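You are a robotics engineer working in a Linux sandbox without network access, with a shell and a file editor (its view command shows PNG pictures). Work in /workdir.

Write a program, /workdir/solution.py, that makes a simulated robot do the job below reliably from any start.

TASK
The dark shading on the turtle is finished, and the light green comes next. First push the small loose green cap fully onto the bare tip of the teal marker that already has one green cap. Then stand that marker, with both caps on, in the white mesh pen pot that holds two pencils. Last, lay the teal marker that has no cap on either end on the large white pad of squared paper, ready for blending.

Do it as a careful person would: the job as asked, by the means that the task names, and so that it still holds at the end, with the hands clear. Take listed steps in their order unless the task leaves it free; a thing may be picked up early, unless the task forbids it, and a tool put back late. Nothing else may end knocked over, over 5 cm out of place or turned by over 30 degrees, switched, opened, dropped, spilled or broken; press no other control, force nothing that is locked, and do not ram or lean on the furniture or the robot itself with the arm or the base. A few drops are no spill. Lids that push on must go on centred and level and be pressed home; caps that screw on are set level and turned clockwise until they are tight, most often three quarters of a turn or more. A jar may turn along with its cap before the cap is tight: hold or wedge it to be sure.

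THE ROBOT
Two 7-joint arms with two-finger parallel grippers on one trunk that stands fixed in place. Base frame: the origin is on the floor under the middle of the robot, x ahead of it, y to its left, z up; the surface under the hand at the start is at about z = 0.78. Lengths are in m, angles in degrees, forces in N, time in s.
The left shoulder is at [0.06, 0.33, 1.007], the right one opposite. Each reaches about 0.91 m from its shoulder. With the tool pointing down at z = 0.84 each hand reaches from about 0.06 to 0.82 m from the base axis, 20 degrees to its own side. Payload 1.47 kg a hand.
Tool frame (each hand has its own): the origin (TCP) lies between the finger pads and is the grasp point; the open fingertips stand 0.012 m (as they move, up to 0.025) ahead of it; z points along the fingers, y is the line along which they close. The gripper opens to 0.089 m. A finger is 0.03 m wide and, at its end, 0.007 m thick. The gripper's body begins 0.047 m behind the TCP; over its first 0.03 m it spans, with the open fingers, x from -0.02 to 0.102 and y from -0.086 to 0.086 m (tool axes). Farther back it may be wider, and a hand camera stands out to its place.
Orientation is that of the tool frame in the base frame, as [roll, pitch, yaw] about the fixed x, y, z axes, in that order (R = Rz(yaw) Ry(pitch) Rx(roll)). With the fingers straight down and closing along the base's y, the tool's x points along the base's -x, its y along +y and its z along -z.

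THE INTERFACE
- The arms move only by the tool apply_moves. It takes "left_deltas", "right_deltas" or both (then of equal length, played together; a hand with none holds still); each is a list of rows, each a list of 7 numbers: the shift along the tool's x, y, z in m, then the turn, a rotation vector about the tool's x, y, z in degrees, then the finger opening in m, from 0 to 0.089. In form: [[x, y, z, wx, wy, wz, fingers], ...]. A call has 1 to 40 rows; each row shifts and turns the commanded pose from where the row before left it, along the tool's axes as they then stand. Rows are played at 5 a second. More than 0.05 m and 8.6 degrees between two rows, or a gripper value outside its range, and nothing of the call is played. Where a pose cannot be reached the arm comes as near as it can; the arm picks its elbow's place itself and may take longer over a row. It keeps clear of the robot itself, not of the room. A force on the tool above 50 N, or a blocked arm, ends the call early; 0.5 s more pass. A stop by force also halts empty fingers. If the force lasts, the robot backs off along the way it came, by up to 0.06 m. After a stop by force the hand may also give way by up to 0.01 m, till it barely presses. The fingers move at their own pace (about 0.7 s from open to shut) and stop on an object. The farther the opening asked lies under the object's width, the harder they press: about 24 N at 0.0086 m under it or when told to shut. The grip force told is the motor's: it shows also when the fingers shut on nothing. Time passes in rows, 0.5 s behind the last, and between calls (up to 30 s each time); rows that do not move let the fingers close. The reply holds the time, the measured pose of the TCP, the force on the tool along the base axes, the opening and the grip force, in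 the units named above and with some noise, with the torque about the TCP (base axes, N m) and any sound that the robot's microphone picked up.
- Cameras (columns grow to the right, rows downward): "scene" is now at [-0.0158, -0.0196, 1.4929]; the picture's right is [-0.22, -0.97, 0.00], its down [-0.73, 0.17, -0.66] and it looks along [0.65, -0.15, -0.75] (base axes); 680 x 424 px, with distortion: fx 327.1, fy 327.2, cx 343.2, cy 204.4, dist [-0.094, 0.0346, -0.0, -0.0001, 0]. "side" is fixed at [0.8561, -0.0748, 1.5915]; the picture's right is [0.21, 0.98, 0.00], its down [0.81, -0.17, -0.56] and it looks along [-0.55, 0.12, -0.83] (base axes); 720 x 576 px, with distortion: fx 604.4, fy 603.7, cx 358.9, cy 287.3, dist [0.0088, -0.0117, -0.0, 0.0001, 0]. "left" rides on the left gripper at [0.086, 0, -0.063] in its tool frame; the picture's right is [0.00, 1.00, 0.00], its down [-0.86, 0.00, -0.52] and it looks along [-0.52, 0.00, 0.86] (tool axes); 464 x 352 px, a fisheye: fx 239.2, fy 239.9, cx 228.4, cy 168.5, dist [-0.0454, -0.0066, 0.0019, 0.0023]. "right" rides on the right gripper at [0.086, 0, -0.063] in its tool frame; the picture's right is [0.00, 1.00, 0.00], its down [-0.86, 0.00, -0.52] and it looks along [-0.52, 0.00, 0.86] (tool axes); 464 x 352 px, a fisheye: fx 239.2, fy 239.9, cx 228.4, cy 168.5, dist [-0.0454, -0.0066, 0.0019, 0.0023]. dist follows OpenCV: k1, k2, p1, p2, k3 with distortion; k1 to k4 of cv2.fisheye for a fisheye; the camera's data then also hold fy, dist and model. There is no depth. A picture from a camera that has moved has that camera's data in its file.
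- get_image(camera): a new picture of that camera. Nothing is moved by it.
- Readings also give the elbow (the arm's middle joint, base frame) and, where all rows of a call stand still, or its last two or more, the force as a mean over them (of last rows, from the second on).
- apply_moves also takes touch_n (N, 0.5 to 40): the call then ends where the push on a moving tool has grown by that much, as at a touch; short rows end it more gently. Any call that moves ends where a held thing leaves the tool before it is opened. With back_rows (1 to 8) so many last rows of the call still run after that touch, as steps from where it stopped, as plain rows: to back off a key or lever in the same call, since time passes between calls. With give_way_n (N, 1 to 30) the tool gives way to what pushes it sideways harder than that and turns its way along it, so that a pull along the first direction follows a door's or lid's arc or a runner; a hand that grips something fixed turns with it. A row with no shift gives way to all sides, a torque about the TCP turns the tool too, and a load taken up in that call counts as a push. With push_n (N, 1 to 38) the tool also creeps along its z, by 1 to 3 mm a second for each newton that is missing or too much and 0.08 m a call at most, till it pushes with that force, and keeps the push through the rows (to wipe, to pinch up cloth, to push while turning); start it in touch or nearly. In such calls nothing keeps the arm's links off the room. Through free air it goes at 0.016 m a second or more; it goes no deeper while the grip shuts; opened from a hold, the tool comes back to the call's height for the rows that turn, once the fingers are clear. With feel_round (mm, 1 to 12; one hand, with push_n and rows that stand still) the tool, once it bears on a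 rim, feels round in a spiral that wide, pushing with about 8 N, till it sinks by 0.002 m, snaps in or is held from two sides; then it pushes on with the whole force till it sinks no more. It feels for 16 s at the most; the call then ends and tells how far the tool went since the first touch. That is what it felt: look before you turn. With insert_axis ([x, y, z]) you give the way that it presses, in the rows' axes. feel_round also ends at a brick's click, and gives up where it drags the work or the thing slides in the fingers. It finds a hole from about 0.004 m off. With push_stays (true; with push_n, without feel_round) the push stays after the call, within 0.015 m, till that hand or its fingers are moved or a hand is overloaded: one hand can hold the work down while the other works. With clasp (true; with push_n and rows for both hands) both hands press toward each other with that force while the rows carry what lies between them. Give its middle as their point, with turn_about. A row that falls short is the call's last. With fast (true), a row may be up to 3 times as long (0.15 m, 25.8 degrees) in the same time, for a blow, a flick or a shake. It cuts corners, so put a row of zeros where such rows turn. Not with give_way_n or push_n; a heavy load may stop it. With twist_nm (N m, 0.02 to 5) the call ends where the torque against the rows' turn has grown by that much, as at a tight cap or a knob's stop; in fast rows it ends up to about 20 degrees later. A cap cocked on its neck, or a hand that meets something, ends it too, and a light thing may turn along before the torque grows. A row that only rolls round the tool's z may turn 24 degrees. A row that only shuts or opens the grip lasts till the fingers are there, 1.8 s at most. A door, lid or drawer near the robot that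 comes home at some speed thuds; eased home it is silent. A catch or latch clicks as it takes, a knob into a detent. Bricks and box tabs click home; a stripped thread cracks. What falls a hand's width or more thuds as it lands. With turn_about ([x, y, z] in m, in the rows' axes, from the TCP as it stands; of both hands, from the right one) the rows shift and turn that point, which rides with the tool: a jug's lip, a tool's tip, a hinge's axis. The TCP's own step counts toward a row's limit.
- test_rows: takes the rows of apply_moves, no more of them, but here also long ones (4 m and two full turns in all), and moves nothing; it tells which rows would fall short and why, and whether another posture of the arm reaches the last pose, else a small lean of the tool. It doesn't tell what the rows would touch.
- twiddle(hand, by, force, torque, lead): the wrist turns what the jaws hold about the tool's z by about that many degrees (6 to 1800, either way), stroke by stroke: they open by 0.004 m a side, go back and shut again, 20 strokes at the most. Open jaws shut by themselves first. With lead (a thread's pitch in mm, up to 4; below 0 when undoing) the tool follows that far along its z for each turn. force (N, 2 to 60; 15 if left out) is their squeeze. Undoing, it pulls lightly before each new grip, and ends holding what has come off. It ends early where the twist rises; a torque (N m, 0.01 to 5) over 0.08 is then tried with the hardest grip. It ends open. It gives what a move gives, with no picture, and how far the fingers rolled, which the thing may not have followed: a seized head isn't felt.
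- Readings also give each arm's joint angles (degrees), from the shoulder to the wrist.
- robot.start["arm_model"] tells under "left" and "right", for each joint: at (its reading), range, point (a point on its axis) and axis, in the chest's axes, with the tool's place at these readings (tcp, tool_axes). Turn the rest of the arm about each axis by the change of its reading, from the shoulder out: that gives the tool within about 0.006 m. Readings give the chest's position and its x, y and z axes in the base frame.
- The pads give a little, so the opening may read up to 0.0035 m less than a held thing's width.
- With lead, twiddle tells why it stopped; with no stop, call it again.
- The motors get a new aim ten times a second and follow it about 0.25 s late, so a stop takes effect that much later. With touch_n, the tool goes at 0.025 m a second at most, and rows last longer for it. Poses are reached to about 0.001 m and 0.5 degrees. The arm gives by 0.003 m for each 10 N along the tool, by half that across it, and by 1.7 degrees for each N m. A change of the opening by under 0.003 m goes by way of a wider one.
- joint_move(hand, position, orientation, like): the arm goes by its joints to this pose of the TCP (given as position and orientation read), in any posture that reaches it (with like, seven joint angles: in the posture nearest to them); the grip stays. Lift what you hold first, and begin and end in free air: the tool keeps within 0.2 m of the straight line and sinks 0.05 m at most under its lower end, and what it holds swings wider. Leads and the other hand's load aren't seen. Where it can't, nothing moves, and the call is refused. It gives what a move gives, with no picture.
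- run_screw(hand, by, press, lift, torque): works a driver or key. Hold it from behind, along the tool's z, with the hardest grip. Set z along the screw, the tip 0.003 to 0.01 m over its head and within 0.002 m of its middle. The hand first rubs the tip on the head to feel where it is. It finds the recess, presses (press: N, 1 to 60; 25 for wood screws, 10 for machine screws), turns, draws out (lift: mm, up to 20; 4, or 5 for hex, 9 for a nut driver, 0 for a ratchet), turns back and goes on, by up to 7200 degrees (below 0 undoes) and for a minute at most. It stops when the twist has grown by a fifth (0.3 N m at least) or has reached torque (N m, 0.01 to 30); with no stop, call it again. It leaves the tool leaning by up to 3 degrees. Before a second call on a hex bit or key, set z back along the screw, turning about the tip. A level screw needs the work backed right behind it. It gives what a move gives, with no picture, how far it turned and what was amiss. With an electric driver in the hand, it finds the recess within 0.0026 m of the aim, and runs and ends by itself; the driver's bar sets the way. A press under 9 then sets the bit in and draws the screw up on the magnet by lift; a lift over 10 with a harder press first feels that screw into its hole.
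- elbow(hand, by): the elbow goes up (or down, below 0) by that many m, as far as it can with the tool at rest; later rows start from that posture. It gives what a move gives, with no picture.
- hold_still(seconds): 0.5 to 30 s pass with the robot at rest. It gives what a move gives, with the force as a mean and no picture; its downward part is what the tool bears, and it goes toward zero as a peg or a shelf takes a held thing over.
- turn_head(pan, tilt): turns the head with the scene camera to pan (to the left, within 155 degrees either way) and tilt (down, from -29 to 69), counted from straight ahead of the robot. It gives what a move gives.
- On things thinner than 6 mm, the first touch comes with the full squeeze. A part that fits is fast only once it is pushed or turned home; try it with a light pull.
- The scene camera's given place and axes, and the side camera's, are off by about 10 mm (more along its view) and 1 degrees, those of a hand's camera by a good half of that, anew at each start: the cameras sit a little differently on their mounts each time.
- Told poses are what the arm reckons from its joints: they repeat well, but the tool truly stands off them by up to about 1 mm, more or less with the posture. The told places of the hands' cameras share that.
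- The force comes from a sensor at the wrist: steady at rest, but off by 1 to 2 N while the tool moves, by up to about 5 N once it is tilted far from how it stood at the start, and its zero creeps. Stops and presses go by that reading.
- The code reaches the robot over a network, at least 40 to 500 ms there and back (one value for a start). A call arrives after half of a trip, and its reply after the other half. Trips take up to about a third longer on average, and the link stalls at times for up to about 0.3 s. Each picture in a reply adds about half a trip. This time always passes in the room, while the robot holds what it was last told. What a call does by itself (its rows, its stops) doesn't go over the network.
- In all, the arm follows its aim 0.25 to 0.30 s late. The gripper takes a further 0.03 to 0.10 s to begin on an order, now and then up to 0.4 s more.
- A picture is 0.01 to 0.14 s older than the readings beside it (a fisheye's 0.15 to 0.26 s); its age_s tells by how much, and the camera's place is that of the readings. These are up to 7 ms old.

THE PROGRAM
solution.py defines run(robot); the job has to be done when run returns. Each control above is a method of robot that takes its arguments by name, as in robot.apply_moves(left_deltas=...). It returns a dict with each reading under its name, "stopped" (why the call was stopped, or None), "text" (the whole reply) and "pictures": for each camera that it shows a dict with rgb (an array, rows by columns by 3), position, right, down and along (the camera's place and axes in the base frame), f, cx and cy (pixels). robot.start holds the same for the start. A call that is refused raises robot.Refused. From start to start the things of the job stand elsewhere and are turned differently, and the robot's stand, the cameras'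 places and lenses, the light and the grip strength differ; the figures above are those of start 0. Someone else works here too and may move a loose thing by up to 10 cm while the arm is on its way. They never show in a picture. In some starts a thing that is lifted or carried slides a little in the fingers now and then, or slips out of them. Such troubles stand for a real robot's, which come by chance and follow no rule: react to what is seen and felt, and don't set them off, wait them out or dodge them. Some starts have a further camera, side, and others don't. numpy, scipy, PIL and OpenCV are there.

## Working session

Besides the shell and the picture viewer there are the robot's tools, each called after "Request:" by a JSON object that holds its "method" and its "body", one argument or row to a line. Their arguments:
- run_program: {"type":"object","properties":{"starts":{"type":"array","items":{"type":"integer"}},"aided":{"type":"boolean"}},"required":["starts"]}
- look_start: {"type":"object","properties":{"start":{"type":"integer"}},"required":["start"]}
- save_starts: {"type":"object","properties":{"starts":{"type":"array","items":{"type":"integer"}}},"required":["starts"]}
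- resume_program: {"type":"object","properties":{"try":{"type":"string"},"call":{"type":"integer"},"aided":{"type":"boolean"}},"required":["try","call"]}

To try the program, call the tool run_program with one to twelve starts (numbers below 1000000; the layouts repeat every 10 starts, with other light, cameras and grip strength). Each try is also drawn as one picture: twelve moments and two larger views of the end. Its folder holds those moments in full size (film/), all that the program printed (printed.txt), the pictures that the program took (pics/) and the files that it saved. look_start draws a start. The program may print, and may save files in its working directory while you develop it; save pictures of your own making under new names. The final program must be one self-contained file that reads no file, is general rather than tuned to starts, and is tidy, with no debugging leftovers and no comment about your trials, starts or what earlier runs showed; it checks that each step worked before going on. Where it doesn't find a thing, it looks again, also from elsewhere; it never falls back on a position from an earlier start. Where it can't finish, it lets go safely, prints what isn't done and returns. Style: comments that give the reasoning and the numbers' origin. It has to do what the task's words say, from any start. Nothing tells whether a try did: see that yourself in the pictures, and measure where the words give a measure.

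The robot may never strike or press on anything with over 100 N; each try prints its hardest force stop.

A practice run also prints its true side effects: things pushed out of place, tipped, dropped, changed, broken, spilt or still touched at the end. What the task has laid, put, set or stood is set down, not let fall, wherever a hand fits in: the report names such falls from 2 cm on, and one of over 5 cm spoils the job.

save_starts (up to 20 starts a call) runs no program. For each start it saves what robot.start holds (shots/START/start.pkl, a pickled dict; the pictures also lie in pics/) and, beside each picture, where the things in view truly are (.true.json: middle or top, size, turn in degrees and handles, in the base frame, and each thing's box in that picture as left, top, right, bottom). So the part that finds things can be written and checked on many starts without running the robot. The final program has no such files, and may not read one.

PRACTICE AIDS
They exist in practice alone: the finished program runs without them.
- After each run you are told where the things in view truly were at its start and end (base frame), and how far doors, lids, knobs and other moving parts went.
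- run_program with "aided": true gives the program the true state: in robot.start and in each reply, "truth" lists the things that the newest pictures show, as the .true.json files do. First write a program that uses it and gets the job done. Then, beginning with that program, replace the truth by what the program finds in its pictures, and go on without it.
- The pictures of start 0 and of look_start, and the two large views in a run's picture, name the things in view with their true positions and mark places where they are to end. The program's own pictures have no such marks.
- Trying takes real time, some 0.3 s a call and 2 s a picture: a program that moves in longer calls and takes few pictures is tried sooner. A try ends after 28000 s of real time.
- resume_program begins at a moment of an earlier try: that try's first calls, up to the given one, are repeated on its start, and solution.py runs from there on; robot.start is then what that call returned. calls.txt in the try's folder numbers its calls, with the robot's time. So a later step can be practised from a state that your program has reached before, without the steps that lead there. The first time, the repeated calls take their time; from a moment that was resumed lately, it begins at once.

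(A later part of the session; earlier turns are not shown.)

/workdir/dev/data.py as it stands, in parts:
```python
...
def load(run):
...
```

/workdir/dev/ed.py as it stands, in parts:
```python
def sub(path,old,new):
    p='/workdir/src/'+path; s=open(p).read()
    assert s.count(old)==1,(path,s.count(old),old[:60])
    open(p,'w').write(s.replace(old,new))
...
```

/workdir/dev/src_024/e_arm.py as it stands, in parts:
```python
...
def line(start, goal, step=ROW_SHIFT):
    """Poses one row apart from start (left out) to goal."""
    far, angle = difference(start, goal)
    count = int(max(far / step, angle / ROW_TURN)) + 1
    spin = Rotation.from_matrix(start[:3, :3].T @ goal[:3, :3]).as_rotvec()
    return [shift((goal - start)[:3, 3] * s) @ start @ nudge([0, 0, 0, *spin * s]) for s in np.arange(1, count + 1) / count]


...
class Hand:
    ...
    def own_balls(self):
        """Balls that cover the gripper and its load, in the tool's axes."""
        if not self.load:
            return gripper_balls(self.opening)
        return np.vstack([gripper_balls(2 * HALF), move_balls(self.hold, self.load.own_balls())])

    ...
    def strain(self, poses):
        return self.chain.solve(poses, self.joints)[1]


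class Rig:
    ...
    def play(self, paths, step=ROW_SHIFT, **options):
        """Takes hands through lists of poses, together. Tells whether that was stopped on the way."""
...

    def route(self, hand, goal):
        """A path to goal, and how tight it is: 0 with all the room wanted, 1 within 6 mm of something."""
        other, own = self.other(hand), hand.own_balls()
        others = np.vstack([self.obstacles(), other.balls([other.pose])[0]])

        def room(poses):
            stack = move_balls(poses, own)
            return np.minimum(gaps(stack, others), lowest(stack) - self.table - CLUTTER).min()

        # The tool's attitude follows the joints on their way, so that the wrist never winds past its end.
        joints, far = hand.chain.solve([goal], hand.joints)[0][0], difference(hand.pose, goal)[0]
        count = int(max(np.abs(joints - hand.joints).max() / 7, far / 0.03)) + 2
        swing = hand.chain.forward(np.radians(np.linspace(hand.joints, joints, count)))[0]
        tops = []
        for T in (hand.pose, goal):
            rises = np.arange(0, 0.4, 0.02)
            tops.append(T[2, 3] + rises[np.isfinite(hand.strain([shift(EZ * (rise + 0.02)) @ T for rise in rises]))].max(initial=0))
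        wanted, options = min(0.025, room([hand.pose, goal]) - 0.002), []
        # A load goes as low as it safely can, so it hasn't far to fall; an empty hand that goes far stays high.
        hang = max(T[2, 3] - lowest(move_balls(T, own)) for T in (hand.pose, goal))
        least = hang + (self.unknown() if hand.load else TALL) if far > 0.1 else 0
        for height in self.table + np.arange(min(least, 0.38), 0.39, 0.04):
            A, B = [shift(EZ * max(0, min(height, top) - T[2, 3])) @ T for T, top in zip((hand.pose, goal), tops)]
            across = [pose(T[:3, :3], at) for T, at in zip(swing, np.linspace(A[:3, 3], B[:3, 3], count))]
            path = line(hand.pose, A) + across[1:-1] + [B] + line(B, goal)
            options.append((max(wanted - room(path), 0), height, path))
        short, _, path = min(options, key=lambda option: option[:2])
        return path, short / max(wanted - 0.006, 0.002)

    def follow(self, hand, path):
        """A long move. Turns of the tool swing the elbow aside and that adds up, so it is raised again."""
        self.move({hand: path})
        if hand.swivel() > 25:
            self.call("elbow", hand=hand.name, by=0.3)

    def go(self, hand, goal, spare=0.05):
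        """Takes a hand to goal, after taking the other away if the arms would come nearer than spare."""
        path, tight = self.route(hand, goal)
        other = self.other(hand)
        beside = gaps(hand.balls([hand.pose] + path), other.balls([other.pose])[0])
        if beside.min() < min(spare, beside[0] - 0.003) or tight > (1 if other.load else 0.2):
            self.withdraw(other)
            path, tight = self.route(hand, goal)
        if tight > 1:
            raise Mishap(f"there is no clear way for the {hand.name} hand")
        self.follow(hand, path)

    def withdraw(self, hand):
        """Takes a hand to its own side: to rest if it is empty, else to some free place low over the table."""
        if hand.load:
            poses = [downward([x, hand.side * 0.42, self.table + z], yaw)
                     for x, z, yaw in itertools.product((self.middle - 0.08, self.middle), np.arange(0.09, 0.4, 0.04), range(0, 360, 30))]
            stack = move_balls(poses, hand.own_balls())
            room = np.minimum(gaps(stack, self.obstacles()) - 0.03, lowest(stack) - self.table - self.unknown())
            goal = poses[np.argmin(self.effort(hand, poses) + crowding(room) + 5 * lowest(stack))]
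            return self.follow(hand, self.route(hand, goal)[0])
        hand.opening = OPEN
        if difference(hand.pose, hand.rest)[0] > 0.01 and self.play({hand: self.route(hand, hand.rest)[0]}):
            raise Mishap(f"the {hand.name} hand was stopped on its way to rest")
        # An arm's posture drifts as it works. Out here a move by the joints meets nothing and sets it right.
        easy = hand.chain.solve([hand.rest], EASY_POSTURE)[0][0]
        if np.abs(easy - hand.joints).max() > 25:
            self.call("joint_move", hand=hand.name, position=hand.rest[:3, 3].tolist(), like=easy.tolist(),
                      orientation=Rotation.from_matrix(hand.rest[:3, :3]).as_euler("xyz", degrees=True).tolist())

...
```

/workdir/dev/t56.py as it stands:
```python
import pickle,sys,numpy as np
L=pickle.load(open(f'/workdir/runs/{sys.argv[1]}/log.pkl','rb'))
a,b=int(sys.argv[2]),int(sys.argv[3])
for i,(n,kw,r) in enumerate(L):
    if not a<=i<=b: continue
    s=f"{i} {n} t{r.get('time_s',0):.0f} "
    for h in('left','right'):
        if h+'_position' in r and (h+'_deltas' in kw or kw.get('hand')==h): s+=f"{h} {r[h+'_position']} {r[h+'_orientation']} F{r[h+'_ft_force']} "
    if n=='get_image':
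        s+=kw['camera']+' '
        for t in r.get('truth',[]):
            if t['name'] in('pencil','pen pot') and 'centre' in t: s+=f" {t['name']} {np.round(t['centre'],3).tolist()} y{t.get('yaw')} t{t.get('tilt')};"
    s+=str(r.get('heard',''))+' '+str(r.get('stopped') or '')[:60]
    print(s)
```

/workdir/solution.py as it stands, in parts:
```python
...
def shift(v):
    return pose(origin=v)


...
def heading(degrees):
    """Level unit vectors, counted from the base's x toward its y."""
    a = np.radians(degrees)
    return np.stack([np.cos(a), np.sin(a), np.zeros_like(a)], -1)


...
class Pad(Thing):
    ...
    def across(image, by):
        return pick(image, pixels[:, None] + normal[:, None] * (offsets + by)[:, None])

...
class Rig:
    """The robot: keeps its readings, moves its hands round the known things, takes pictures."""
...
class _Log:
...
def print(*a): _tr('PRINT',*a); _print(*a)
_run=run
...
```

```bash
cd /workdir; for s in 77:76:96 70:84:100 79:92:114; do IFS=: read a b c <<<$s; echo == $a; awk -v b=$b -v c=$c '$1>=b && $1<=c' runs/027_start$a/trace.txt | cut -c1-170;  python dev/t56.py 027_start$a $b $c | grep -v get_image | cut -c1-200; done
```

```text
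== 77
77 t179 feel right 2.5 True left 15.0  [-0.2, 0.0, 0.2]
78 t181 fingers right 0.025 0.0252
80 t188 withdraw left
82 t192 sight M True [(0.9,-0.0),(0.88,0.0)] [430.0,-139.0,786.0] err[2.6,1.9,-0.8] 7deg  
84 t197 sight M True [(0.87,0.42),(0.86,0.42)] [429.0,-139.0,786.0] err[1.7,1.2,-0.8] 173deg  
84 t197 sight pot False [] TRUE [367.0,-356.0,780.0]   
86 t204 feel right 3 False left 0.8  [-0.1, 0.1, 0.3]
88 t207 fingers right 0 0.0136
89 t209 PRINT right holds M at 45
90 t211 !! thud stopped in row 9 (right hand): the held thing left the tool; the commanded pose is now the 
90 t211 PRINT While standing it in the pot: the marker with the green cap slipped out of the fingers.
92 t221 withdraw right
94 t227 sight M False [] TRUE [213.0,38.0,787.0]   
95 t234 withdraw left
95 t234 withdraw right
96 t234 clue M [(0.81, 0.0), (0.8, 0.0)] ['[255.0,10.0]', '[256.0,10.0]'] true [252.0,17.0]
76 apply_moves t176 right [0.3763, -0.0876, 0.8334] [-179.9, -5.5, -44.8] F[-0.1, 0.1, -0.1]  
77 apply_moves t179 right [0.3758, -0.0875, 0.8062] [-180.0, -5.4, -45.0] F[-0.2, 0.0, 0.2]  stopped in row 16 (right hand): the force on the tool change
78 apply_moves t181 right [0.3757, -0.0875, 0.8062] [-180.0, -5.4, -45.0] F[-0.4, 0.2, 0.0]  
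79 apply_moves t183 right [0.3714, -0.0823, 0.876] [-180.0, -5.4, -45.0] F[-0.4, 0.2, -0.1]  
80 apply_moves t188 left [0.3003, 0.5801, 1.0504] [-179.9, 0.0, -109.8] F[1.1, 0.4, 0.4]  
81 apply_moves t192 right [0.4297, -0.1425, 0.9909] [179.7, -0.3, -59.9] F[-0.3, 0.4, -0.2]  
83 apply_moves t197 right [0.3404, -0.0487, 0.8581] [-180.0, -44.8, -45.2] F[-0.2, -0.2, 0.4]  
85 apply_moves t200 right [0.3579, -0.068, 0.8329] [-179.7, -45.2, -45.1] F[-0.4, 0.0, 0.5]  
86 apply_moves t204 right [0.3748, -0.0847, 0.8092] [179.9, -44.9, -44.9] F[-0.1, 0.1, 0.3]  
88 apply_moves t207 right [0.3748, -0.0846, 0.8092] [179.9, -44.9, -44.9] F[-0.1, -0.2, 0.6]  
89 apply_moves t209 right [0.355, -0.065, 0.8416] [179.9, -44.9, -44.8] F[-0.2, 0.0, 0.4]  
90 apply_moves t211 right [0.3588, -0.093, 0.972] [160.3, -43.4, -25.9] F[0.4, 0.0, 0.7] thud stopped in row 9 (right hand): the held thing left the tool;
91 apply_moves t219 right [0.3025, -0.5807, 1.0493] [180.0, -0.2, 110.2] F[-0.5, 0.2, -0.3]  
92 joint_move t221 right [0.3, -0.5798, 1.0498] [-179.7, 0.0, 109.9] F[-0.1, 0.1, -0.1]  
93 apply_moves t227 left [0.4116, -0.1465, 0.9898] [180.0, 0.2, -179.7] F[0.9, 0.9, 0.5]  
95 apply_moves t234 left [0.3031, 0.5811, 1.0504] [179.7, -0.1, -110.2] F[0.8, 0.4, 0.4]  
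== 70
84 t200 sight M True [(0.85,0.0),(0.84,0.0)] [416.0,-81.0,787.0] err[-0.1,-1.0,-2.7] 2deg  
86 t208 withdraw right
90 t221 sight M True [(0.6,0.37),(0.62,0.32)] [419.0,-79.0,787.0] err[2.2,1.1,-2.7] 2deg  
90 t221 sight pot True [(0.65,0.32)] [317.0,-197.0,829.0] err[2.0,0.0,0.1] 0deg  
92 t229 feel left 3 False left 1.2  [-0.3, 0.2, -0.1]
94 t231 fingers left 0 0.0132
95 t233 !!  stopped in row 6 (left hand): the held thing left the tool; the commanded pose is now the  
95 t233 PRINT While standing it in the pot: the marker with the green cap slipped out of the fingers.
97 t247 withdraw left
99 t252 sight M True [(0.89,-0.0),(0.88,0.0)] [401.0,-80.0,787.0] err[-0.5,-0.7,-2.7] 178deg  
100 t258 withdraw right
85 apply_moves t206 right [0.2997, -0.5797, 1.0516] [-180.0, 0.2, 109.8] F[-0.2, 0.0, 0.6]  
86 joint_move t208 right [0.3001, -0.5797, 1.05] [-180.0, 0.2, 109.8] F[0.0, -0.1, 0.5]  
87 apply_moves t217 left [0.29, -0.0796, 0.9197] [-179.6, -45.2, -0.5] F[-0.1, 0.1, -0.1]  
88 apply_moves t219 left [0.2897, -0.08, 0.8587] [-179.7, -45.2, -0.5] F[-0.3, 0.0, 0.0]  
89 elbow t221 left [0.2901, -0.0798, 0.8589] [-179.8, -45.3, -0.4] F[-0.2, 0.1, -0.1]  
91 apply_moves t224 left [0.3174, -0.0784, 0.8334] [179.6, -44.7, 0.0] F[-0.1, 0.0, 0.1]  
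92 apply_moves t229 left [0.341, -0.079, 0.8094] [-179.7, -45.2, -0.5] F[-0.3, 0.2, -0.1]  
94 apply_moves t231 left [0.3412, -0.0788, 0.8093] [-179.7, -45.2, -0.5] F[-0.1, -0.1, 0.0]  
95 apply_moves t233 left [0.3132, -0.0782, 0.8411] [-179.7, -45.2, -0.5] F[-0.1, -0.2, 0.0]  stopped in row 6 (left hand): the held thing left the tool; 
96 apply_moves t242 left [0.2986, 0.5799, 1.0495] [-179.9, 0.0, -110.0] F[-0.6, -0.1, -0.2]  
97 joint_move t247 left [0.3, 0.5799, 1.0499] [179.9, 0.0, -110.3] F[-0.3, -0.1, 0.1]  
98 apply_moves t252 right [0.3876, -0.0789, 0.9899] [-179.9, 0.1, 179.8] F[0.0, 0.2, 0.7]  
100 apply_moves t258 right [0.3019, -0.5804, 1.0498] [180.0, -0.1, 110.4] F[0.2, 0.1, 0.6]  
== 79
92 t212 fingers right 0.025 0.0248
95 t217 sight M True [(0.9,0.0),(0.88,-0.0)] [411.0,-142.0,786.0] err[12.8,-23.4,-0.5] 122deg  
97 t222 sight M True [(0.64,0.45)] [412.0,-142.0,786.0] err[13.4,-23.9,-0.6] 122deg  
97 t222 sight pot True [(0.63,0.26)] [291.0,-126.0,829.0] err[0.0,-1.5,-0.1] 0deg  
99 t228 feel right 3 False left 1.3  [-0.5, 0.5, -1.3]
101 t230 fingers right 0 0.0141
102 t232 PRINT right holds M at 45
103 t234 !!  stopped in row 7 (right hand): the held thing left the tool; the commanded pose is now the 
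103 t234 PRINT While standing it in the pot: the marker with the green cap slipped out of the fingers.
105 t237 sight pot True [(0.61,0.0)] [292.0,-125.0,829.0] err[1.0,0.3,-0.1] 0deg  
107 t248 withdraw right
110 t259 withdraw left
112 t264 stands_in False 
114 t266 sight M True [(0.91,0.0),(0.9,0.0)] [429.0,-92.0,786.0] err[-0.4,-1.1,-1.5] 0deg  
92 apply_moves t212 right [0.4111, -0.0726, 0.8083] [179.7, -0.5, -90.1] F[0.0, -0.1, 0.1]  
93 apply_moves t214 right [0.412, -0.0725, 0.8783] [179.7, -0.4, -90.1] F[-0.2, 0.2, 0.0]  
94 apply_moves t217 right [0.4097, -0.1426, 0.9897] [-179.8, -0.1, -90.0] F[-0.2, 0.4, -0.1]  
96 apply_moves t222 right [0.4127, -0.0152, 0.8594] [180.0, -45.0, -90.3] F[-0.3, 0.2, -1.5]  
98 apply_moves t224 right [0.4115, -0.041, 0.8334] [180.0, -45.0, -90.3] F[-0.2, 0.3, -1.4]  
99 apply_moves t228 right [0.4117, -0.0647, 0.8099] [180.0, -45.0, -90.3] F[-0.5, 0.5, -1.3]  
101 apply_moves t230 right [0.4117, -0.0647, 0.8099] [180.0, -45.0, -90.3] F[-0.4, 0.6, -1.4]  
102 apply_moves t232 right [0.4119, -0.0371, 0.8415] [-179.9, -45.0, -90.3] F[-0.1, 0.5, -1.6]  
103 apply_moves t234 right [0.3996, -0.0571, 0.9781] [173.7, -39.2, -87.0] F[1.0, -1.6, 1.2]  stopped in row 7 (right hand): the held thing left the tool;
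104 apply_moves t237 right [0.29, -0.1273, 0.9877] [179.5, -0.2, -89.7] F[0.1, 0.2, 0.0]  
106 apply_moves t246 right [0.3003, -0.5807, 1.0505] [179.9, -0.2, 110.1] F[-0.3, 0.2, 0.1]  
107 joint_move t248 right [0.3002, -0.5796, 1.0502] [-179.8, -0.1, 110.0] F[-0.4, 0.2, -0.3]  
108 apply_moves t253 left [0.2582, -0.0695, 0.9975] [-171.7, 12.4, 150.7] F[-0.1, 0.0, 0.1]  
110 apply_moves t259 left [0.2976, 0.581, 1.0488] [-179.9, -0.2, -109.7] F[0.1, 0.1, 0.2]  
111 apply_moves t264 right [0.293, -0.1222, 0.9896] [179.7, 0.0, 59.9] F[-0.3, -0.1, 0.0]  
113 apply_moves t266 right [0.3988, -0.1303, 0.9899] [179.9, 0.1, 30.1] F[-0.2, -0.2, 0.0]  
```

```bash
cd /workdir; cat dev/faults.py dev/f1.py dev/f2.py dev/f3.py; cat dev/ed.py; cat > dev/t58.py <<'E'
"""replay: how tight were the routes that were followed?"""
import sys,pickle,importlib.util,os,numpy as np
class End(BaseException): pass
class Fake:
    class Refused(Exception): pass
    def __init__(s,L): s.L=L; s.i=0; s.start=L[0][2]
    def __getattr__(s,n):
        def g(**kw):
            s.i+=1
            if s.i>=len(s.L) or s.L[s.i][0]!=n: raise End()
            return s.L[s.i][2]
        return g
for run in sys.argv[1:]:
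    spec=importlib.util.spec_from_file_location('solution',f'/workdir/runs/{run}/solution.py'); S=importlib.util.module_from_spec(spec); sys.modules['solution']=S; spec.loader.exec_module(S)
    S._print=lambda *a:None
    L=pickle.load(open(f'/workdir/runs/{run}/log.pkl','rb')); F=Fake(L); S._L=S._Log(F); out=[]
    route=S.Rig.route
    def r2(s,hand,goal):
        p,t=route(s,hand,goal)
        f=sys._getframe(1)
        if t>0.3: out.append((F.i,hand.name[0],f.f_code.co_name,f.f_lineno,round(t,1)))
        return p,t
    S.Rig.route=r2
    try: S._run(S._L)
    except End: pass
    print(run,F.i,len(L),out,flush=True)
E
(python dev/t58.py $(cd runs; ls -d 027_* 026_*) > /tmp/a.txt 2>&1 &  python dev/t58.py $(cd runs; ls -d 025_*) > /tmp/b.txt 2>&1; wait); cat /tmp/a.txt /tmp/b.txt | sed 's/np.float64//g'
```

```text
# development only: forced drops and shifted beliefs, chosen by the start's readings
_FAULT={}
def _plan(robot):
    seed=int(abs(sum(robot.start['left_position'])+sum(robot.start['right_position'])*7)*1e4)
    return np.random.default_rng(seed+_SALT)
_move=Rig.move
def _drop_move(self,paths,step=ROW_SHIFT):
    for hand,path in paths.items():
        if hand.load and len(path)>4:
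            k=_key(hand.load)+('2' if 'snap' in self.heard and _key(hand.load)=='M' else '')
            if _FAULT.get('drop')==k:
                _FAULT['drop']=None; n=max(1,int(len(path)*_FAULT['at'])); _move(self,{hand:path[:n]},step)
                _tr('PRINT FAULT drop',k,_mm(hand.load.pose[:3,3],0))
                self.robot.apply_moves(**{hand.name+'_deltas':[[0]*6+[0.03]]*3})
                return _move(self,{hand:path[n-1:]},step)
    return _move(self,paths,step)
Rig.move=_drop_move
def _shifted(th):
    if _FAULT.get('shift')==_key(th) and th.pose is not None:
        _FAULT['shift']=None; d=heading(_FAULT['dir'])*_FAULT['far']; th.pose=shift(d)@th.pose; th.views=[]; _tr('PRINT FAULT shift',_key(th),_mm(d,0))
_pu=Job.pick_up
def _pick(self,hand,pen,then=()): _shifted(pen); return _pu(self,hand,pen,then)
Job.pick_up=_pick
_tk=Job.take
def _take(self,pen,then):
    h=_tk(self,pen,then); _shifted(self.pot if pen is self.marker else self.pad); return h
Job.take=_take
_run2=run
def run(robot):
    g=_plan(robot); _FAULT.update(drop=g.choice(_DROPS),at=g.uniform(0.1,0.9),shift=g.choice(_SHIFTS),dir=g.uniform(0,360),far=g.uniform(0.02,0.1))
    _run2(robot)
_SALT=0; _DROPS=['C','C','C','M','M2','B']; _SHIFTS=['C','C','M','B','pad','pot']
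# development only: the first grasp of the cap (and the first after a drop) is one that hides the marker
_SALT=3; _DROPS=['C','none']; _SHIFTS=['none']
_POOR=[2]
_gr=Job.grasps
def _grasps(self,pen):
    poses,cost=_gr(self,pen)
    if pen is self.cap and _POOR[0]>0 and _POOR[0]==(2 if abs(pen.pose[2,2])>0.7 else _POOR[0]):
        cost=cost-11*hides_marker(poses,pen.pose)
    return poses,cost
Job.grasps=_grasps
_pu2=Job.pick_up
def _pick2(self,hand,pen,then=()):
    standing=pen is self.cap and pen.pose is not None and abs(pen.pose[2,2])>0.7
    _pu2(self,hand,pen,then)
    if pen is self.cap:
        _tr('PRINT cap held at',round(np.degrees(np.arctan2(-hand.hold[0,2],-hand.hold[2,2]))))
        _POOR[0]=1 if standing and _POOR[0] else 0
Job.pick_up=_pick2
# development only: the cap is dropped, and then taken nearly crosswise
_SALT=5; _DROPS=['C']; _SHIFTS=['none']
_gr=Job.grasps
def _grasps(self,pen):
    poses,cost=_gr(self,pen)
    if pen is self.cap and len(cost)==10:
        cost=cost.copy(); cost[6+int(self.rig.middle*1e4)%2]-=6
    return poses,cost
Job.grasps=_grasps
_pu2=Job.pick_up
def _pick2(self,hand,pen,then=()):
    _pu2(self,hand,pen,then)
    _tr('PRINT',hand.name,'holds',_key(pen),'at',round(np.degrees(np.arccos(abs(hand.hold[0,2])))))
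Job.pick_up=_pick2
def sub(path,old,new):
    p='/workdir/src/'+path; s=open(p).read()
    assert s.count(old)==1,(path,s.count(old),old[:60])
    open(p,'w').write(s.replace(old,new))
def between(path,a,b,new):
    p='/workdir/src/'+path; s=open(p).read()
    i=s.index(a); j=s.index(b,i) if b else len(s)
    open(p,'w').write(s[:i]+new+s[j:])
026_start3398 42 167 []
026_start70 42 111 []
026_start72 109 110 [(71, 'r', 'go', 1029, (0.5))]
026_start73 45 113 []
026_start74 55 138 []
026_start79 51 202 []
027_start70 42 147 []
027_start71 43 126 []
027_start74 52 139 []
027_start76 45 139 []
027_start77 42 141 []
027_start79 45 158 []
Traceback (most recent call last):
  File "/workdir/dev/t58.py", line 16, in <module>
    L=pickle.load(open(f'/workdir/runs/{run}/log.pkl','rb')); F=Fake(L); S._L=S._Log(F); out=[]
                  ~~~~^^^^^^^^^^^^^^^^^^^^^^^^^^^^^^^^^^^^^
FileNotFoundError: [Errno 2] No such file or directory: '/workdir/runs/025_start3310/log.pkl'
```

```bash
cd /workdir; sed -i 's/; S._L=S._Log(F); out=\[\]/; out=[]/; s/try: S._run(S._L)/try: S.run(F)/' dev/t58.py; ls -d runs/02[0-4]_*/log.pkl | wc -l; mkdir -p /tmp/w1 /tmp/w2; (cd /tmp/w1; python /workdir/dev/t58.py $(cd /workdir/runs; ls -d 027_* 026_*) > /tmp/a.txt 2>&1 &  cd /tmp/w2; python /workdir/dev/t58.py $(cd /workdir/runs; ls -d 024_*) > /tmp/b.txt 2>&1; wait); cat /tmp/a.txt /tmp/b.txt | sed 's/np.float64//g'
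```

```text
20
026_start3398 166 167 [(124, 'r', 'go', 1029, (8.2))]
026_start70 110 111 [(71, 'r', 'go', 1029, (1.4))]
026_start72 109 110 [(71, 'r', 'go', 1029, (0.5))]
026_start73 112 113 []
026_start74 137 138 []
026_start79 201 202 [(86, 'l', 'go', 1029, (29.6)), (108, 'l', 'go', 1029, (20.6)), (118, 'r', 'go', 1029, (7.3)), (159, 'r', 'go', 1029, (0.4)), (163, 'l', 'go', 1029, (13.0)), (169, 'r', 'go', 1029, (18.7))]
027_start70 146 147 [(75, 'r', 'go', 1029, (16.4)), (84, 'l', 'go', 1029, (1.8)), (99, 'l', 'go', 1029, (4.3))]
027_start71 125 126 [(84, 'l', 'go', 1029, (2.9))]
027_start74 138 139 [(105, 'l', 'go', 1029, (2.7))]
027_start76 138 139 [(84, 'l', 'go', 1029, (1.8)), (99, 'l', 'withdraw', 1047, (1.9))]
027_start77 140 141 [(90, 'l', 'go', 1029, (4.5))]
027_start79 157 158 []
Traceback (most recent call last):
  File "/workdir/dev/t58.py", line 16, in <module>
    L=pickle.load(open(f'/workdir/runs/{run}/log.pkl','rb')); F=Fake(L); out=[]
                  ~~~~^^^^^^^^^^^^^^^^^^^^^^^^^^^^^^^^^^^^^
FileNotFoundError: [Errno 2] No such file or directory: '/workdir/runs/024_start200/log.pkl'
```

```bash
cd /workdir/dev; cp -r ../src src_027; python - <<'E'
from ed import *
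sub('e_arm.py','''    def route(self, hand, goal):
        """A path to goal, and how tight it is: 0 with all the room wanted, 1 within 6 mm of something."""
        other, own = self.other(hand), hand.own_balls()
''','''    def route(self, hand, goal, aside=(0, 0, 0)):
        """A path up, across and down to goal, after a step aside if one is given, and how tight
        it is: 0 with all the room wanted, 1 within 6 mm of something."""
        other, own, start = self.other(hand), hand.own_balls(), shift(aside) @ hand.pose
''')
sub('e_arm.py','''        for T in (hand.pose, goal):
            rises''','''        for T in (start, goal):
            rises''')
sub('e_arm.py','''for T, top in zip((hand.pose, goal), tops)]''','''for T, top in zip((start, goal), tops)]''')
sub('e_arm.py','''path = line(hand.pose, A) + across[1:-1]''','''path = line(hand.pose, start) + line(start, A) + across[1:-1]''')
sub('e_arm.py','''    def follow(self, hand, path):''','''    def best_route(self, hand, goal):
        """The same, stepping aside if need be: an arm at full stretch can't rise over what stands beside its hand."""
        best = self.route(hand, goal)
        for aside in heading(np.arange(0, 360, 45)) * 0.07:
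            if best[1] > 0.5 and np.isfinite(hand.strain([shift(aside) @ hand.pose])):
                best = min(best, self.route(hand, goal, aside), key=lambda option: option[1])
        return best

    def follow(self, hand, path):''')
sub('e_arm.py','''            self.withdraw(other)
            path, tight = self.route(hand, goal)''','''            self.withdraw(other)
            path, tight = self.best_route(hand, goal)''')
sub('e_arm.py','''return self.follow(hand, self.route(hand, goal)[0])''','''return self.follow(hand, self.best_route(hand, goal)[0])''')
sub('e_arm.py','''self.play({hand: self.route(hand, hand.rest)[0]})''','''self.play({hand: self.best_route(hand, hand.rest)[0]})''')
E
cd ..; dev/build.sh dev/trace.py dev/faults.py dev/f3.py; cat > dev/t59.py <<'E'
import sys,pickle,numpy as np
sys.path.insert(0,'/workdir')
import solution as S
class End(BaseException): pass
class Fake:
    class Refused(Exception): pass
    def __init__(s,L): s.L=L; s.i=0; s.start=L[0][2]
    def __getattr__(s,n):
        def g(**kw):
            s.i+=1
            if s.i>=len(s.L) or s.L[s.i][0]!=n: raise End()
            return s.L[s.i][2]
        return g
S._print=lambda *a:None
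L=pickle.load(open(f'/workdir/runs/027_start76/log.pkl','rb')); F=Fake(L)
route=S.Rig.route
def r2(s,hand,goal,aside=(0,0,0)):
    p,t=route(s,hand,goal,aside)
    if F.i==99: print(np.round(aside,2),t,[np.round(T[:3,3],3).tolist() for T in p[:7]])
    return p,t
S.Rig.route=r2
try: S.run(F)
except End: pass
print(F.i)
E
cd /tmp/w1; python /workdir/dev/t59.py
```

```text
1883 solution.py
[0 0 0] 0.0 [[0.3, -0.58, 1.05], [0.3, -0.58, 1.05], [0.314, -0.557, 1.044], [0.327, -0.533, 1.038], [0.341, -0.51, 1.032], [0.355, -0.487, 1.026], [0.369, -0.464, 1.02]]
[0 0 0] 1.8755021678526262 [[0.425, -0.337, 1.05], [0.425, -0.337, 1.05], [0.428, -0.308, 1.054], [0.43, -0.279, 1.058], [0.433, -0.25, 1.062], [0.436, -0.221, 1.066], [0.438, -0.192, 1.07]]
[0.05 0.05 0.  ] 0.14558486557611197 [[0.45, -0.312, 1.05], [0.475, -0.288, 1.05], [0.475, -0.288, 1.05], [0.475, -0.26, 1.053], [0.476, -0.233, 1.055], [0.477, -0.206, 1.057], [0.477, -0.179, 1.06]]
138
```

Request:
{"method": "run_program", "body": {
  "starts": [76,86,72,73,75,78],
  "aided": true
}}

```text
start 76: the program ran to its end; ended at 395 s after 153 calls; force stops 0; side effects: none; picture: runs/028_start76/film.png
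truly, at the start (base frame, m): dark green marker middle [0.672, 0.228, 0.786], turned -126.0 degrees; pen pot top [0.438, -0.35, 0.784], turned 109.0 degrees; light green marker middle [0.41, 0.165, 0.786], turned 0.0 degrees; grid paper pad middle [0.647, -0.05, 0.782], turned -2.0 degrees; pencil middle [0.437, -0.333, 0.857], turned 110.0 degrees; pencil middle [0.427, -0.336, 0.857], turned 109.0 degrees; pen pot middle [0.438, -0.35, 0.829], turned 109.0 degrees; dark green brush tip cap middle [0.47, -0.03, 0.797], turned -90.0 degrees; white card panel middle [0.598, -0.245, 0.78], its own corners [[0.53, -0.2, 0.78], [0.533, -0.295, 0.78], [0.666, -0.29, 0.78], [0.663, -0.195, 0.78]], 100% lying open; dark green fine tip cap middle [0.609, 0.272, 0.787], turned 54.0 degrees; green card strip middle [0.59, -0.36, 0.78], its own corners [[0.538, -0.325, 0.78], [0.533, -0.385, 0.78], [0.642, -0.395, 0.78], [0.647, -0.335, 0.78]], 100% lying open; turtle card strip middle [0.614, -0.055, 0.784], its own corners [[0.547, -0.142, 0.784], [0.719, -0.022, 0.784], [0.681, 0.032, 0.784], [0.509, -0.087, 0.784]], 100% lying open; stamp scrubber middle [0.575, 0.49, 0.786], turned -88.0 degrees; thanks stamp middle [0.695, 0.385, 0.789], turned -82.0 degrees
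truly, at the end (base frame, m): dark green marker middle [0.46, -0.342, 0.848], turned 156.0 degrees; pen pot top [0.438, -0.35, 0.784], turned 109.0 degrees; light green marker middle [0.67, -0.082, 0.79], turned -58.0 degrees; grid paper pad middle [0.647, -0.05, 0.782], turned -2.0 degrees; dark green fine tip cap middle [0.46, -0.342, 0.925], turned -24.0 degrees; spray button middle [0.58, 0.625, 0.892], slid to -0.0 (shut 0.0, open 0.006); pencil middle [0.427, -0.336, 0.857], turned 109.0 degrees; pencil middle [0.437, -0.333, 0.857], turned 110.0 degrees; pen pot middle [0.438, -0.35, 0.829], turned 109.0 degrees; stamp cleaner spray middle [0.58, 0.625, 0.83], turned -90.0 degrees; dark green brush tip cap middle [0.46, -0.342, 0.801], turned -114.0 degrees; dotted embossing plate middle [0.575, -0.525, 0.783], turned -88.0 degrees; stamp scrubber middle [0.575, 0.49, 0.786], turned -88.0 degrees; gift box lid middle [0.575, 0.79, 0.816], turned -84.0 degrees; gift box middle [0.575, 0.79, 0.8], turned -84.0 degrees
truly, parts that move: spray button slides from 0 (shut) to 6 (open) mm: -0 at the start, -0 to -0 on the way, -0 at the end; square punch ram slides from 0 (shut) to 8 (open) mm: -0 at the start, -0 to -0 on the way, -0 at the end; square punch lever turns from 0 (shut) to 20 (open) degrees: -0 at the start, -0 to -0 on the way, -0 at the end; turtle stamp case lid turns from 0 (shut) to 178 (open) degrees: -0 at the start, -0 to -0 on the way, -0 at the end
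While capping the marker: the loose cap slipped out of the fingers.
While standing it in the pot: the left hand didn't get where it should.
The job is done.

start 86: the program ran to its end; ended at 296 s after 127 calls; force stops 0; side effects: none; picture: runs/028_start86/film.png
truly, at the start (base frame, m): dark green marker middle [0.672, 0.228, 0.786], turned -126.0 degrees; pen pot top [0.438, -0.35, 0.784], turned 109.0 degrees; light green marker middle [0.41, 0.165, 0.786], turned 0.0 degrees; grid paper pad middle [0.647, -0.05, 0.782], turned -2.0 degrees; pencil middle [0.437, -0.333, 0.857], turned 110.0 degrees; pencil middle [0.427, -0.336, 0.857], turned 109.0 degrees; dark green brush tip cap middle [0.47, -0.03, 0.797], turned -90.0 degrees; pen pot middle [0.438, -0.35, 0.829], turned 109.0 degrees; dark green fine tip cap middle [0.609, 0.272, 0.787], turned 54.0 degrees; white card panel middle [0.598, -0.245, 0.78], its own corners [[0.53, -0.2, 0.78], [0.533, -0.295, 0.78], [0.666, -0.29, 0.78], [0.663, -0.195, 0.78]], 100% lying open; turtle card strip middle [0.614, -0.055, 0.784], its own corners [[0.547, -0.142, 0.784], [0.719, -0.022, 0.784], [0.681, 0.032, 0.784], [0.509, -0.087, 0.784]], 100% lying open; green card strip middle [0.59, -0.36, 0.78], its own corners [[0.538, -0.325, 0.78], [0.533, -0.385, 0.78], [0.642, -0.395, 0.78], [0.647, -0.335, 0.78]], 100% lying open; thanks stamp middle [0.695, 0.385, 0.789], turned -82.0 degrees; stamp scrubber middle [0.575, 0.49, 0.786], turned -88.0 degrees; flower stamp middle [0.7, 0.475, 0.789], turned -100.0 degrees; square punch lever middle [0.804, -0.25, 0.833], turned to -0.0 degrees (shut 0.0, open 20.0)
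truly, at the end (base frame, m): dark green marker middle [0.413, -0.354, 0.878], turned -69.0 degrees; pen pot top [0.438, -0.35, 0.784], turned 109.0 degrees; light green marker middle [0.672, -0.082, 0.79], turned -58.0 degrees; grid paper pad middle [0.647, -0.05, 0.782], turned -2.0 degrees; dark green brush tip cap middle [0.413, -0.354, 0.925], turned -159.0 degrees; spray button middle [0.58, 0.625, 0.892], slid to -0.0 (shut 0.0, open 0.006); pencil middle [0.427, -0.336, 0.857], turned 109.0 degrees; pencil middle [0.437, -0.333, 0.857], turned 110.0 degrees; pen pot middle [0.438, -0.35, 0.829], turned 109.0 degrees; dark green fine tip cap middle [0.413, -0.354, 0.801], turned 111.0 degrees; stamp cleaner spray middle [0.58, 0.625, 0.83], turned -90.0 degrees; dotted embossing plate middle [0.575, -0.525, 0.783], turned -88.0 degrees; stamp scrubber middle [0.575, 0.49, 0.786], turned -88.0 degrees; gift box lid middle [0.575, 0.79, 0.816], turned -84.0 degrees; gift box middle [0.575, 0.79, 0.8], turned -84.0 degrees
truly, parts that move: square punch lever turns from 0 (shut) to 20 (open) degrees: -0 at the start, -0 to -0 on the way, -0 at the end; spray button slides from 0 (shut) to 6 (open) mm: -0 at the start, -0 to -0 on the way, -0 at the end; square punch ram slides from 0 (shut) to 8 (open) mm: -0 at the start, -0 to -0 on the way, -0 at the end; turtle stamp case lid turns from 0 (shut) to 178 (open) degrees: -0 at the start, -0 to -0 on the way, -0 at the end
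While capping the marker: the loose cap slipped out of the fingers.
The job is done.

start 72: the program ran to its end; ended at 283 s after 121 calls; force stops 0; side effects: none; picture: runs/028_start72/film.png
truly, at the start (base frame, m): dark green marker middle [0.722, 0.228, 0.786], turned -126.0 degrees; pen pot top [0.379, -0.388, 0.784], turned -137.0 degrees; light green marker middle [0.46, 0.165, 0.786], turned 0.0 degrees; grid paper pad middle [0.666, -0.161, 0.782], turned 108.0 degrees; spray button middle [0.63, 0.625, 0.892], slid to -0.0 (shut 0.0, open 0.006); stamp cleaner spray middle [0.63, 0.625, 0.83], turned -90.0 degrees; gift box lid middle [0.625, 0.79, 0.816], turned -84.0 degrees; gift box middle [0.625, 0.79, 0.8], turned -84.0 degrees; pencil middle [0.363, -0.396, 0.857], turned -136.0 degrees; pencil middle [0.37, -0.403, 0.857], turned -137.0 degrees; stamp scrubber middle [0.625, 0.49, 0.786], turned -88.0 degrees; pen pot middle [0.379, -0.388, 0.829], turned -137.0 degrees; dark green brush tip cap middle [0.52, -0.03, 0.797], turned -90.0 degrees; star stamp middle [0.745, 0.555, 0.789], turned -70.0 degrees; white card panel middle [0.648, -0.245, 0.78], its own corners [[0.58, -0.2, 0.78], [0.583, -0.295, 0.78], [0.716, -0.29, 0.78], [0.713, -0.195, 0.78]], 100% lying open; flower stamp middle [0.75, 0.475, 0.789], turned -100.0 degrees
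truly, at the end (base frame, m): dark green marker middle [0.365, -0.371, 0.848], turned 42.0 degrees; pen pot top [0.379, -0.388, 0.784], turned -137.0 degrees; light green marker middle [0.701, -0.139, 0.79], turned -126.0 degrees; grid paper pad middle [0.666, -0.161, 0.782], turned 109.0 degrees; dark green fine tip cap middle [0.365, -0.371, 0.925], turned -138.0 degrees; pencil middle [0.37, -0.403, 0.857], turned -137.0 degrees; pencil middle [0.363, -0.396, 0.857], turned -136.0 degrees; pen pot middle [0.379, -0.388, 0.829], turned -137.0 degrees; dark green brush tip cap middle [0.365, -0.371, 0.801], turned -48.0 degrees; spray button middle [0.63, 0.625, 0.892], slid to -0.0 (shut 0.0, open 0.006); stamp cleaner spray middle [0.63, 0.625, 0.83], turned -90.0 degrees; dotted embossing plate middle [0.625, -0.525, 0.783], turned -88.0 degrees; stamp scrubber middle [0.625, 0.49, 0.786], turned -88.0 degrees
truly, parts that move: spray button slides from 0 (shut) to 6 (open) mm: -0 at the start, -0 to -0 on the way, -0 at the end; square punch ram slides from 0 (shut) to 8 (open) mm: -0 at the start, -0 to -0 on the way, -0 at the end; square punch lever turns from 0 (shut) to 20 (open) degrees: -0 at the start, -0 to -0 on the way, -0 at the end; turtle stamp case lid turns from 0 (shut) to 178 (open) degrees: -0 at the start, -0 to -0 on the way, -0 at the end
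While capping the marker: the loose cap slipped out of the fingers.
The job is done.

start 73: the program ran to its end; ended at 296 s after 116 calls; force stops 0; side effects: none; picture: runs/028_start73/film.png
truly, at the start (base frame, m): dark green marker middle [0.672, 0.278, 0.786], turned -126.0 degrees; pen pot top [0.467, -0.246, 0.784], turned -1.0 degrees; light green marker middle [0.41, 0.215, 0.786], turned 0.0 degrees; grid paper pad middle [0.604, 0.0, 0.782], turned -3.0 degrees; pencil middle [0.484, -0.241, 0.857], turned -2.0 degrees; pencil middle [0.483, -0.252, 0.857], turned -1.0 degrees; pen pot middle [0.467, -0.246, 0.829], turned -1.0 degrees; dark green brush tip cap middle [0.47, 0.02, 0.797], turned -90.0 degrees; white card panel middle [0.598, -0.195, 0.78], its own corners [[0.53, -0.15, 0.78], [0.533, -0.245, 0.78], [0.666, -0.24, 0.78], [0.663, -0.145, 0.78]], 100% lying open; turtle card strip middle [0.571, -0.004, 0.784], its own corners [[0.502, -0.09, 0.784], [0.676, 0.026, 0.784], [0.639, 0.082, 0.784], [0.466, -0.035, 0.784]], 100% lying open; spray button middle [0.58, 0.675, 0.892], slid to -0.0 (shut 0.0, open 0.006); green card strip middle [0.59, -0.31, 0.78], its own corners [[0.538, -0.275, 0.78], [0.533, -0.335, 0.78], [0.642, -0.345, 0.78], [0.647, -0.285, 0.78]], 100% lying open; stamp cleaner spray middle [0.58, 0.675, 0.83], turned -90.0 degrees; stamp scrubber middle [0.575, 0.54, 0.786], turned -88.0 degrees; gift box lid middle [0.575, 0.84, 0.816], turned -84.0 degrees; square punch ram middle [0.778, -0.2, 0.814], slid to -0.0 (shut 0.0, open 0.008)
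truly, at the end (base frame, m): dark green marker middle [0.468, -0.222, 0.878], turned -180.0 degrees; pen pot top [0.467, -0.246, 0.784], turned -1.0 degrees; light green marker middle [0.632, -0.03, 0.79], turned -59.0 degrees; grid paper pad middle [0.604, 0.0, 0.782], turned -3.0 degrees; spray button middle [0.58, 0.675, 0.892], slid to -0.0 (shut 0.0, open 0.006); stamp cleaner spray middle [0.58, 0.675, 0.83], turned -90.0 degrees; stamp scrubber middle [0.575, 0.54, 0.786], turned -88.0 degrees; dotted embossing plate middle [0.575, -0.475, 0.783], turned -88.0 degrees; dark green brush tip cap middle [0.468, -0.222, 0.925], turned -90.0 degrees; pencil middle [0.483, -0.252, 0.857], turned -1.0 degrees; pencil middle [0.484, -0.241, 0.857], turned -2.0 degrees; pen pot middle [0.467, -0.246, 0.829], turned -1.0 degrees; gift box lid middle [0.575, 0.84, 0.816], turned -84.0 degrees
truly, parts that move: spray button slides from 0 (shut) to 6 (open) mm: -0 at the start, -0 to -0 on the way, -0 at the end; square punch ram slides from 0 (shut) to 8 (open) mm: -0 at the start, -0 to -0 on the way, -0 at the end; square punch lever turns from 0 (shut) to 20 (open) degrees: -0 at the start, -0 to -0 on the way, -0 at the end; turtle stamp case lid turns from 0 (shut) to 178 (open) degrees: -0 at the start, -0 to -0 on the way, -0 at the end
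While capping the marker: the loose cap slipped out of the fingers.
The job is done.

start 75: the program ran to its end; ended at 346 s after 135 calls; force stops 0; side effects: none; picture: runs/028_start75/film.png
truly, at the start (base frame, m): dark green marker middle [0.621, 0.228, 0.786], turned -126.0 degrees; pen pot top [0.352, -0.26, 0.784], turned 77.0 degrees; light green marker middle [0.36, 0.165, 0.786], turned 0.0 degrees; grid paper pad middle [0.55, -0.101, 0.782], turned 180.0 degrees; pencil middle [0.351, -0.242, 0.857], turned 76.0 degrees; pencil middle [0.361, -0.245, 0.857], turned 77.0 degrees; pen pot middle [0.352, -0.26, 0.829], turned 77.0 degrees; dark green brush tip cap middle [0.42, -0.03, 0.797], turned -90.0 degrees; dark green fine tip cap middle [0.559, 0.272, 0.787], turned 54.0 degrees; turtle card strip middle [0.583, -0.095, 0.784], its own corners [[0.647, -0.006, 0.784], [0.479, -0.131, 0.784], [0.519, -0.184, 0.784], [0.686, -0.059, 0.784]], 100% lying open; white card panel middle [0.548, -0.245, 0.78], its own corners [[0.48, -0.2, 0.78], [0.483, -0.295, 0.78], [0.616, -0.29, 0.78], [0.613, -0.195, 0.78]], 100% lying open; turtle stamp middle [0.744, 0.121, 0.789], turned -40.0 degrees; thanks stamp middle [0.645, 0.385, 0.789], turned -82.0 degrees; green card strip middle [0.54, -0.36, 0.78], its own corners [[0.488, -0.325, 0.78], [0.483, -0.385, 0.78], [0.592, -0.395, 0.78], [0.597, -0.335, 0.78]], 100% lying open; stamp scrubber middle [0.525, 0.49, 0.786], turned -88.0 degrees
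truly, at the end (base frame, m): dark green marker middle [0.374, -0.263, 0.878], turned -11.0 degrees; pen pot top [0.352, -0.26, 0.784], turned 77.0 degrees; light green marker middle [0.543, -0.056, 0.79], turned -55.0 degrees; grid paper pad middle [0.55, -0.101, 0.782], turned 180.0 degrees; spray button middle [0.53, 0.625, 0.892], slid to -0.0 (shut 0.0, open 0.006); stamp cleaner spray middle [0.53, 0.625, 0.83], turned -90.0 degrees; dark green brush tip cap middle [0.374, -0.263, 0.925], turned 78.0 degrees; dotted embossing plate middle [0.525, -0.525, 0.783], turned -88.0 degrees; stamp scrubber middle [0.525, 0.49, 0.786], turned -88.0 degrees; gift box lid middle [0.525, 0.79, 0.816], turned -84.0 degrees; pencil middle [0.361, -0.245, 0.857], turned 77.0 degrees; pencil middle [0.351, -0.242, 0.857], turned 76.0 degrees; pen pot middle [0.352, -0.26, 0.829], turned 77.0 degrees; gift box middle [0.525, 0.79, 0.8], turned -84.0 degrees; dark green fine tip cap middle [0.374, -0.263, 0.801], turned 169.0 degrees; green card strip middle [0.54, -0.36, 0.78], its own corners [[0.488, -0.325, 0.78], [0.483, -0.385, 0.78], [0.592, -0.395, 0.78], [0.597, -0.335, 0.78]], 100% lying open
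truly, parts that move: spray button slides from 0 (shut) to 6 (open) mm: -0 at the start, -0 to -0 on the way, -0 at the end; square punch ram slides from 0 (shut) to 8 (open) mm: -0 at the start, -0 to -0 on the way, -0 at the end; square punch lever turns from 0 (shut) to 20 (open) degrees: -0 at the start, -0 to -0 on the way, -0 at the end; turtle stamp case lid turns from 0 (shut) to 178 (open) degrees: -0 at the start, -0 to -0 on the way, -0 at the end
While capping the marker: the loose cap slipped out of the fingers.
The job is done.

start 78: the program ran to its end; ended at 274 s after 120 calls; force stops 0; side effects: none; picture: runs/028_start78/film.png
truly, at the start (base frame, m): dark green marker middle [0.722, 0.178, 0.786], turned -126.0 degrees; pen pot top [0.497, -0.145, 0.784], turned 6.0 degrees; light green marker middle [0.46, 0.115, 0.786], turned 0.0 degrees; grid paper pad middle [0.696, -0.008, 0.782], turned -92.0 degrees; pencil middle [0.513, -0.138, 0.857], turned 6.0 degrees; pencil middle [0.514, -0.149, 0.857], turned 6.0 degrees; pen pot middle [0.497, -0.145, 0.829], turned 6.0 degrees; dark green brush tip cap middle [0.52, -0.08, 0.797], turned -90.0 degrees; white card panel middle [0.648, -0.295, 0.78], its own corners [[0.58, -0.25, 0.78], [0.583, -0.345, 0.78], [0.716, -0.34, 0.78], [0.713, -0.245, 0.78]], 100% lying open; spray button middle [0.63, 0.575, 0.892], slid to -0.0 (shut 0.0, open 0.006); turtle card strip middle [0.692, 0.025, 0.784], its own corners [[0.605, 0.092, 0.784], [0.724, -0.08, 0.784], [0.779, -0.042, 0.784], [0.66, 0.13, 0.784]], 100% lying open; green card strip middle [0.64, -0.41, 0.78], its own corners [[0.588, -0.375, 0.78], [0.583, -0.435, 0.78], [0.692, -0.445, 0.78], [0.697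, -0.385, 0.78]], 100% lying open; stamp cleaner spray middle [0.63, 0.575, 0.83], turned -90.0 degrees; gift box lid middle [0.625, 0.74, 0.816], turned -84.0 degrees; gift box middle [0.625, 0.74, 0.8], turned -84.0 degrees
truly, at the end (base frame, m): dark green marker middle [0.496, -0.123, 0.878], turned -174.0 degrees; pen pot top [0.497, -0.145, 0.784], turned 6.0 degrees; light green marker middle [0.652, -0.022, 0.79], turned 38.0 degrees; grid paper pad middle [0.696, -0.008, 0.782], turned -92.0 degrees; spray button middle [0.63, 0.575, 0.892], slid to -0.0 (shut 0.0, open 0.006); stamp cleaner spray middle [0.63, 0.575, 0.83], turned -90.0 degrees; dotted embossing plate middle [0.625, -0.575, 0.783], turned -88.0 degrees; gift box lid middle [0.625, 0.74, 0.816], turned -84.0 degrees; stamp scrubber middle [0.625, 0.44, 0.786], turned -88.0 degrees; gift box middle [0.625, 0.74, 0.8], turned -84.0 degrees
truly, parts that move: spray button slides from 0 (shut) to 6 (open) mm: -0 at the start, -0 to -0 on the way, -0 at the end; square punch lever turns from 0 (shut) to 20 (open) degrees: -0 at the start, -0 to -0 on the way, -0 at the end; square punch ram slides from 0 (shut) to 8 (open) mm: -0 at the start, -0 to -0 on the way, -0 at the end; turtle stamp case lid turns from 0 (shut) to 178 (open) degrees: -0 at the start, -0 to -0 on the way, -0 at the end
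While capping the marker: the loose cap slipped out of the fingers.
The job is done.
```

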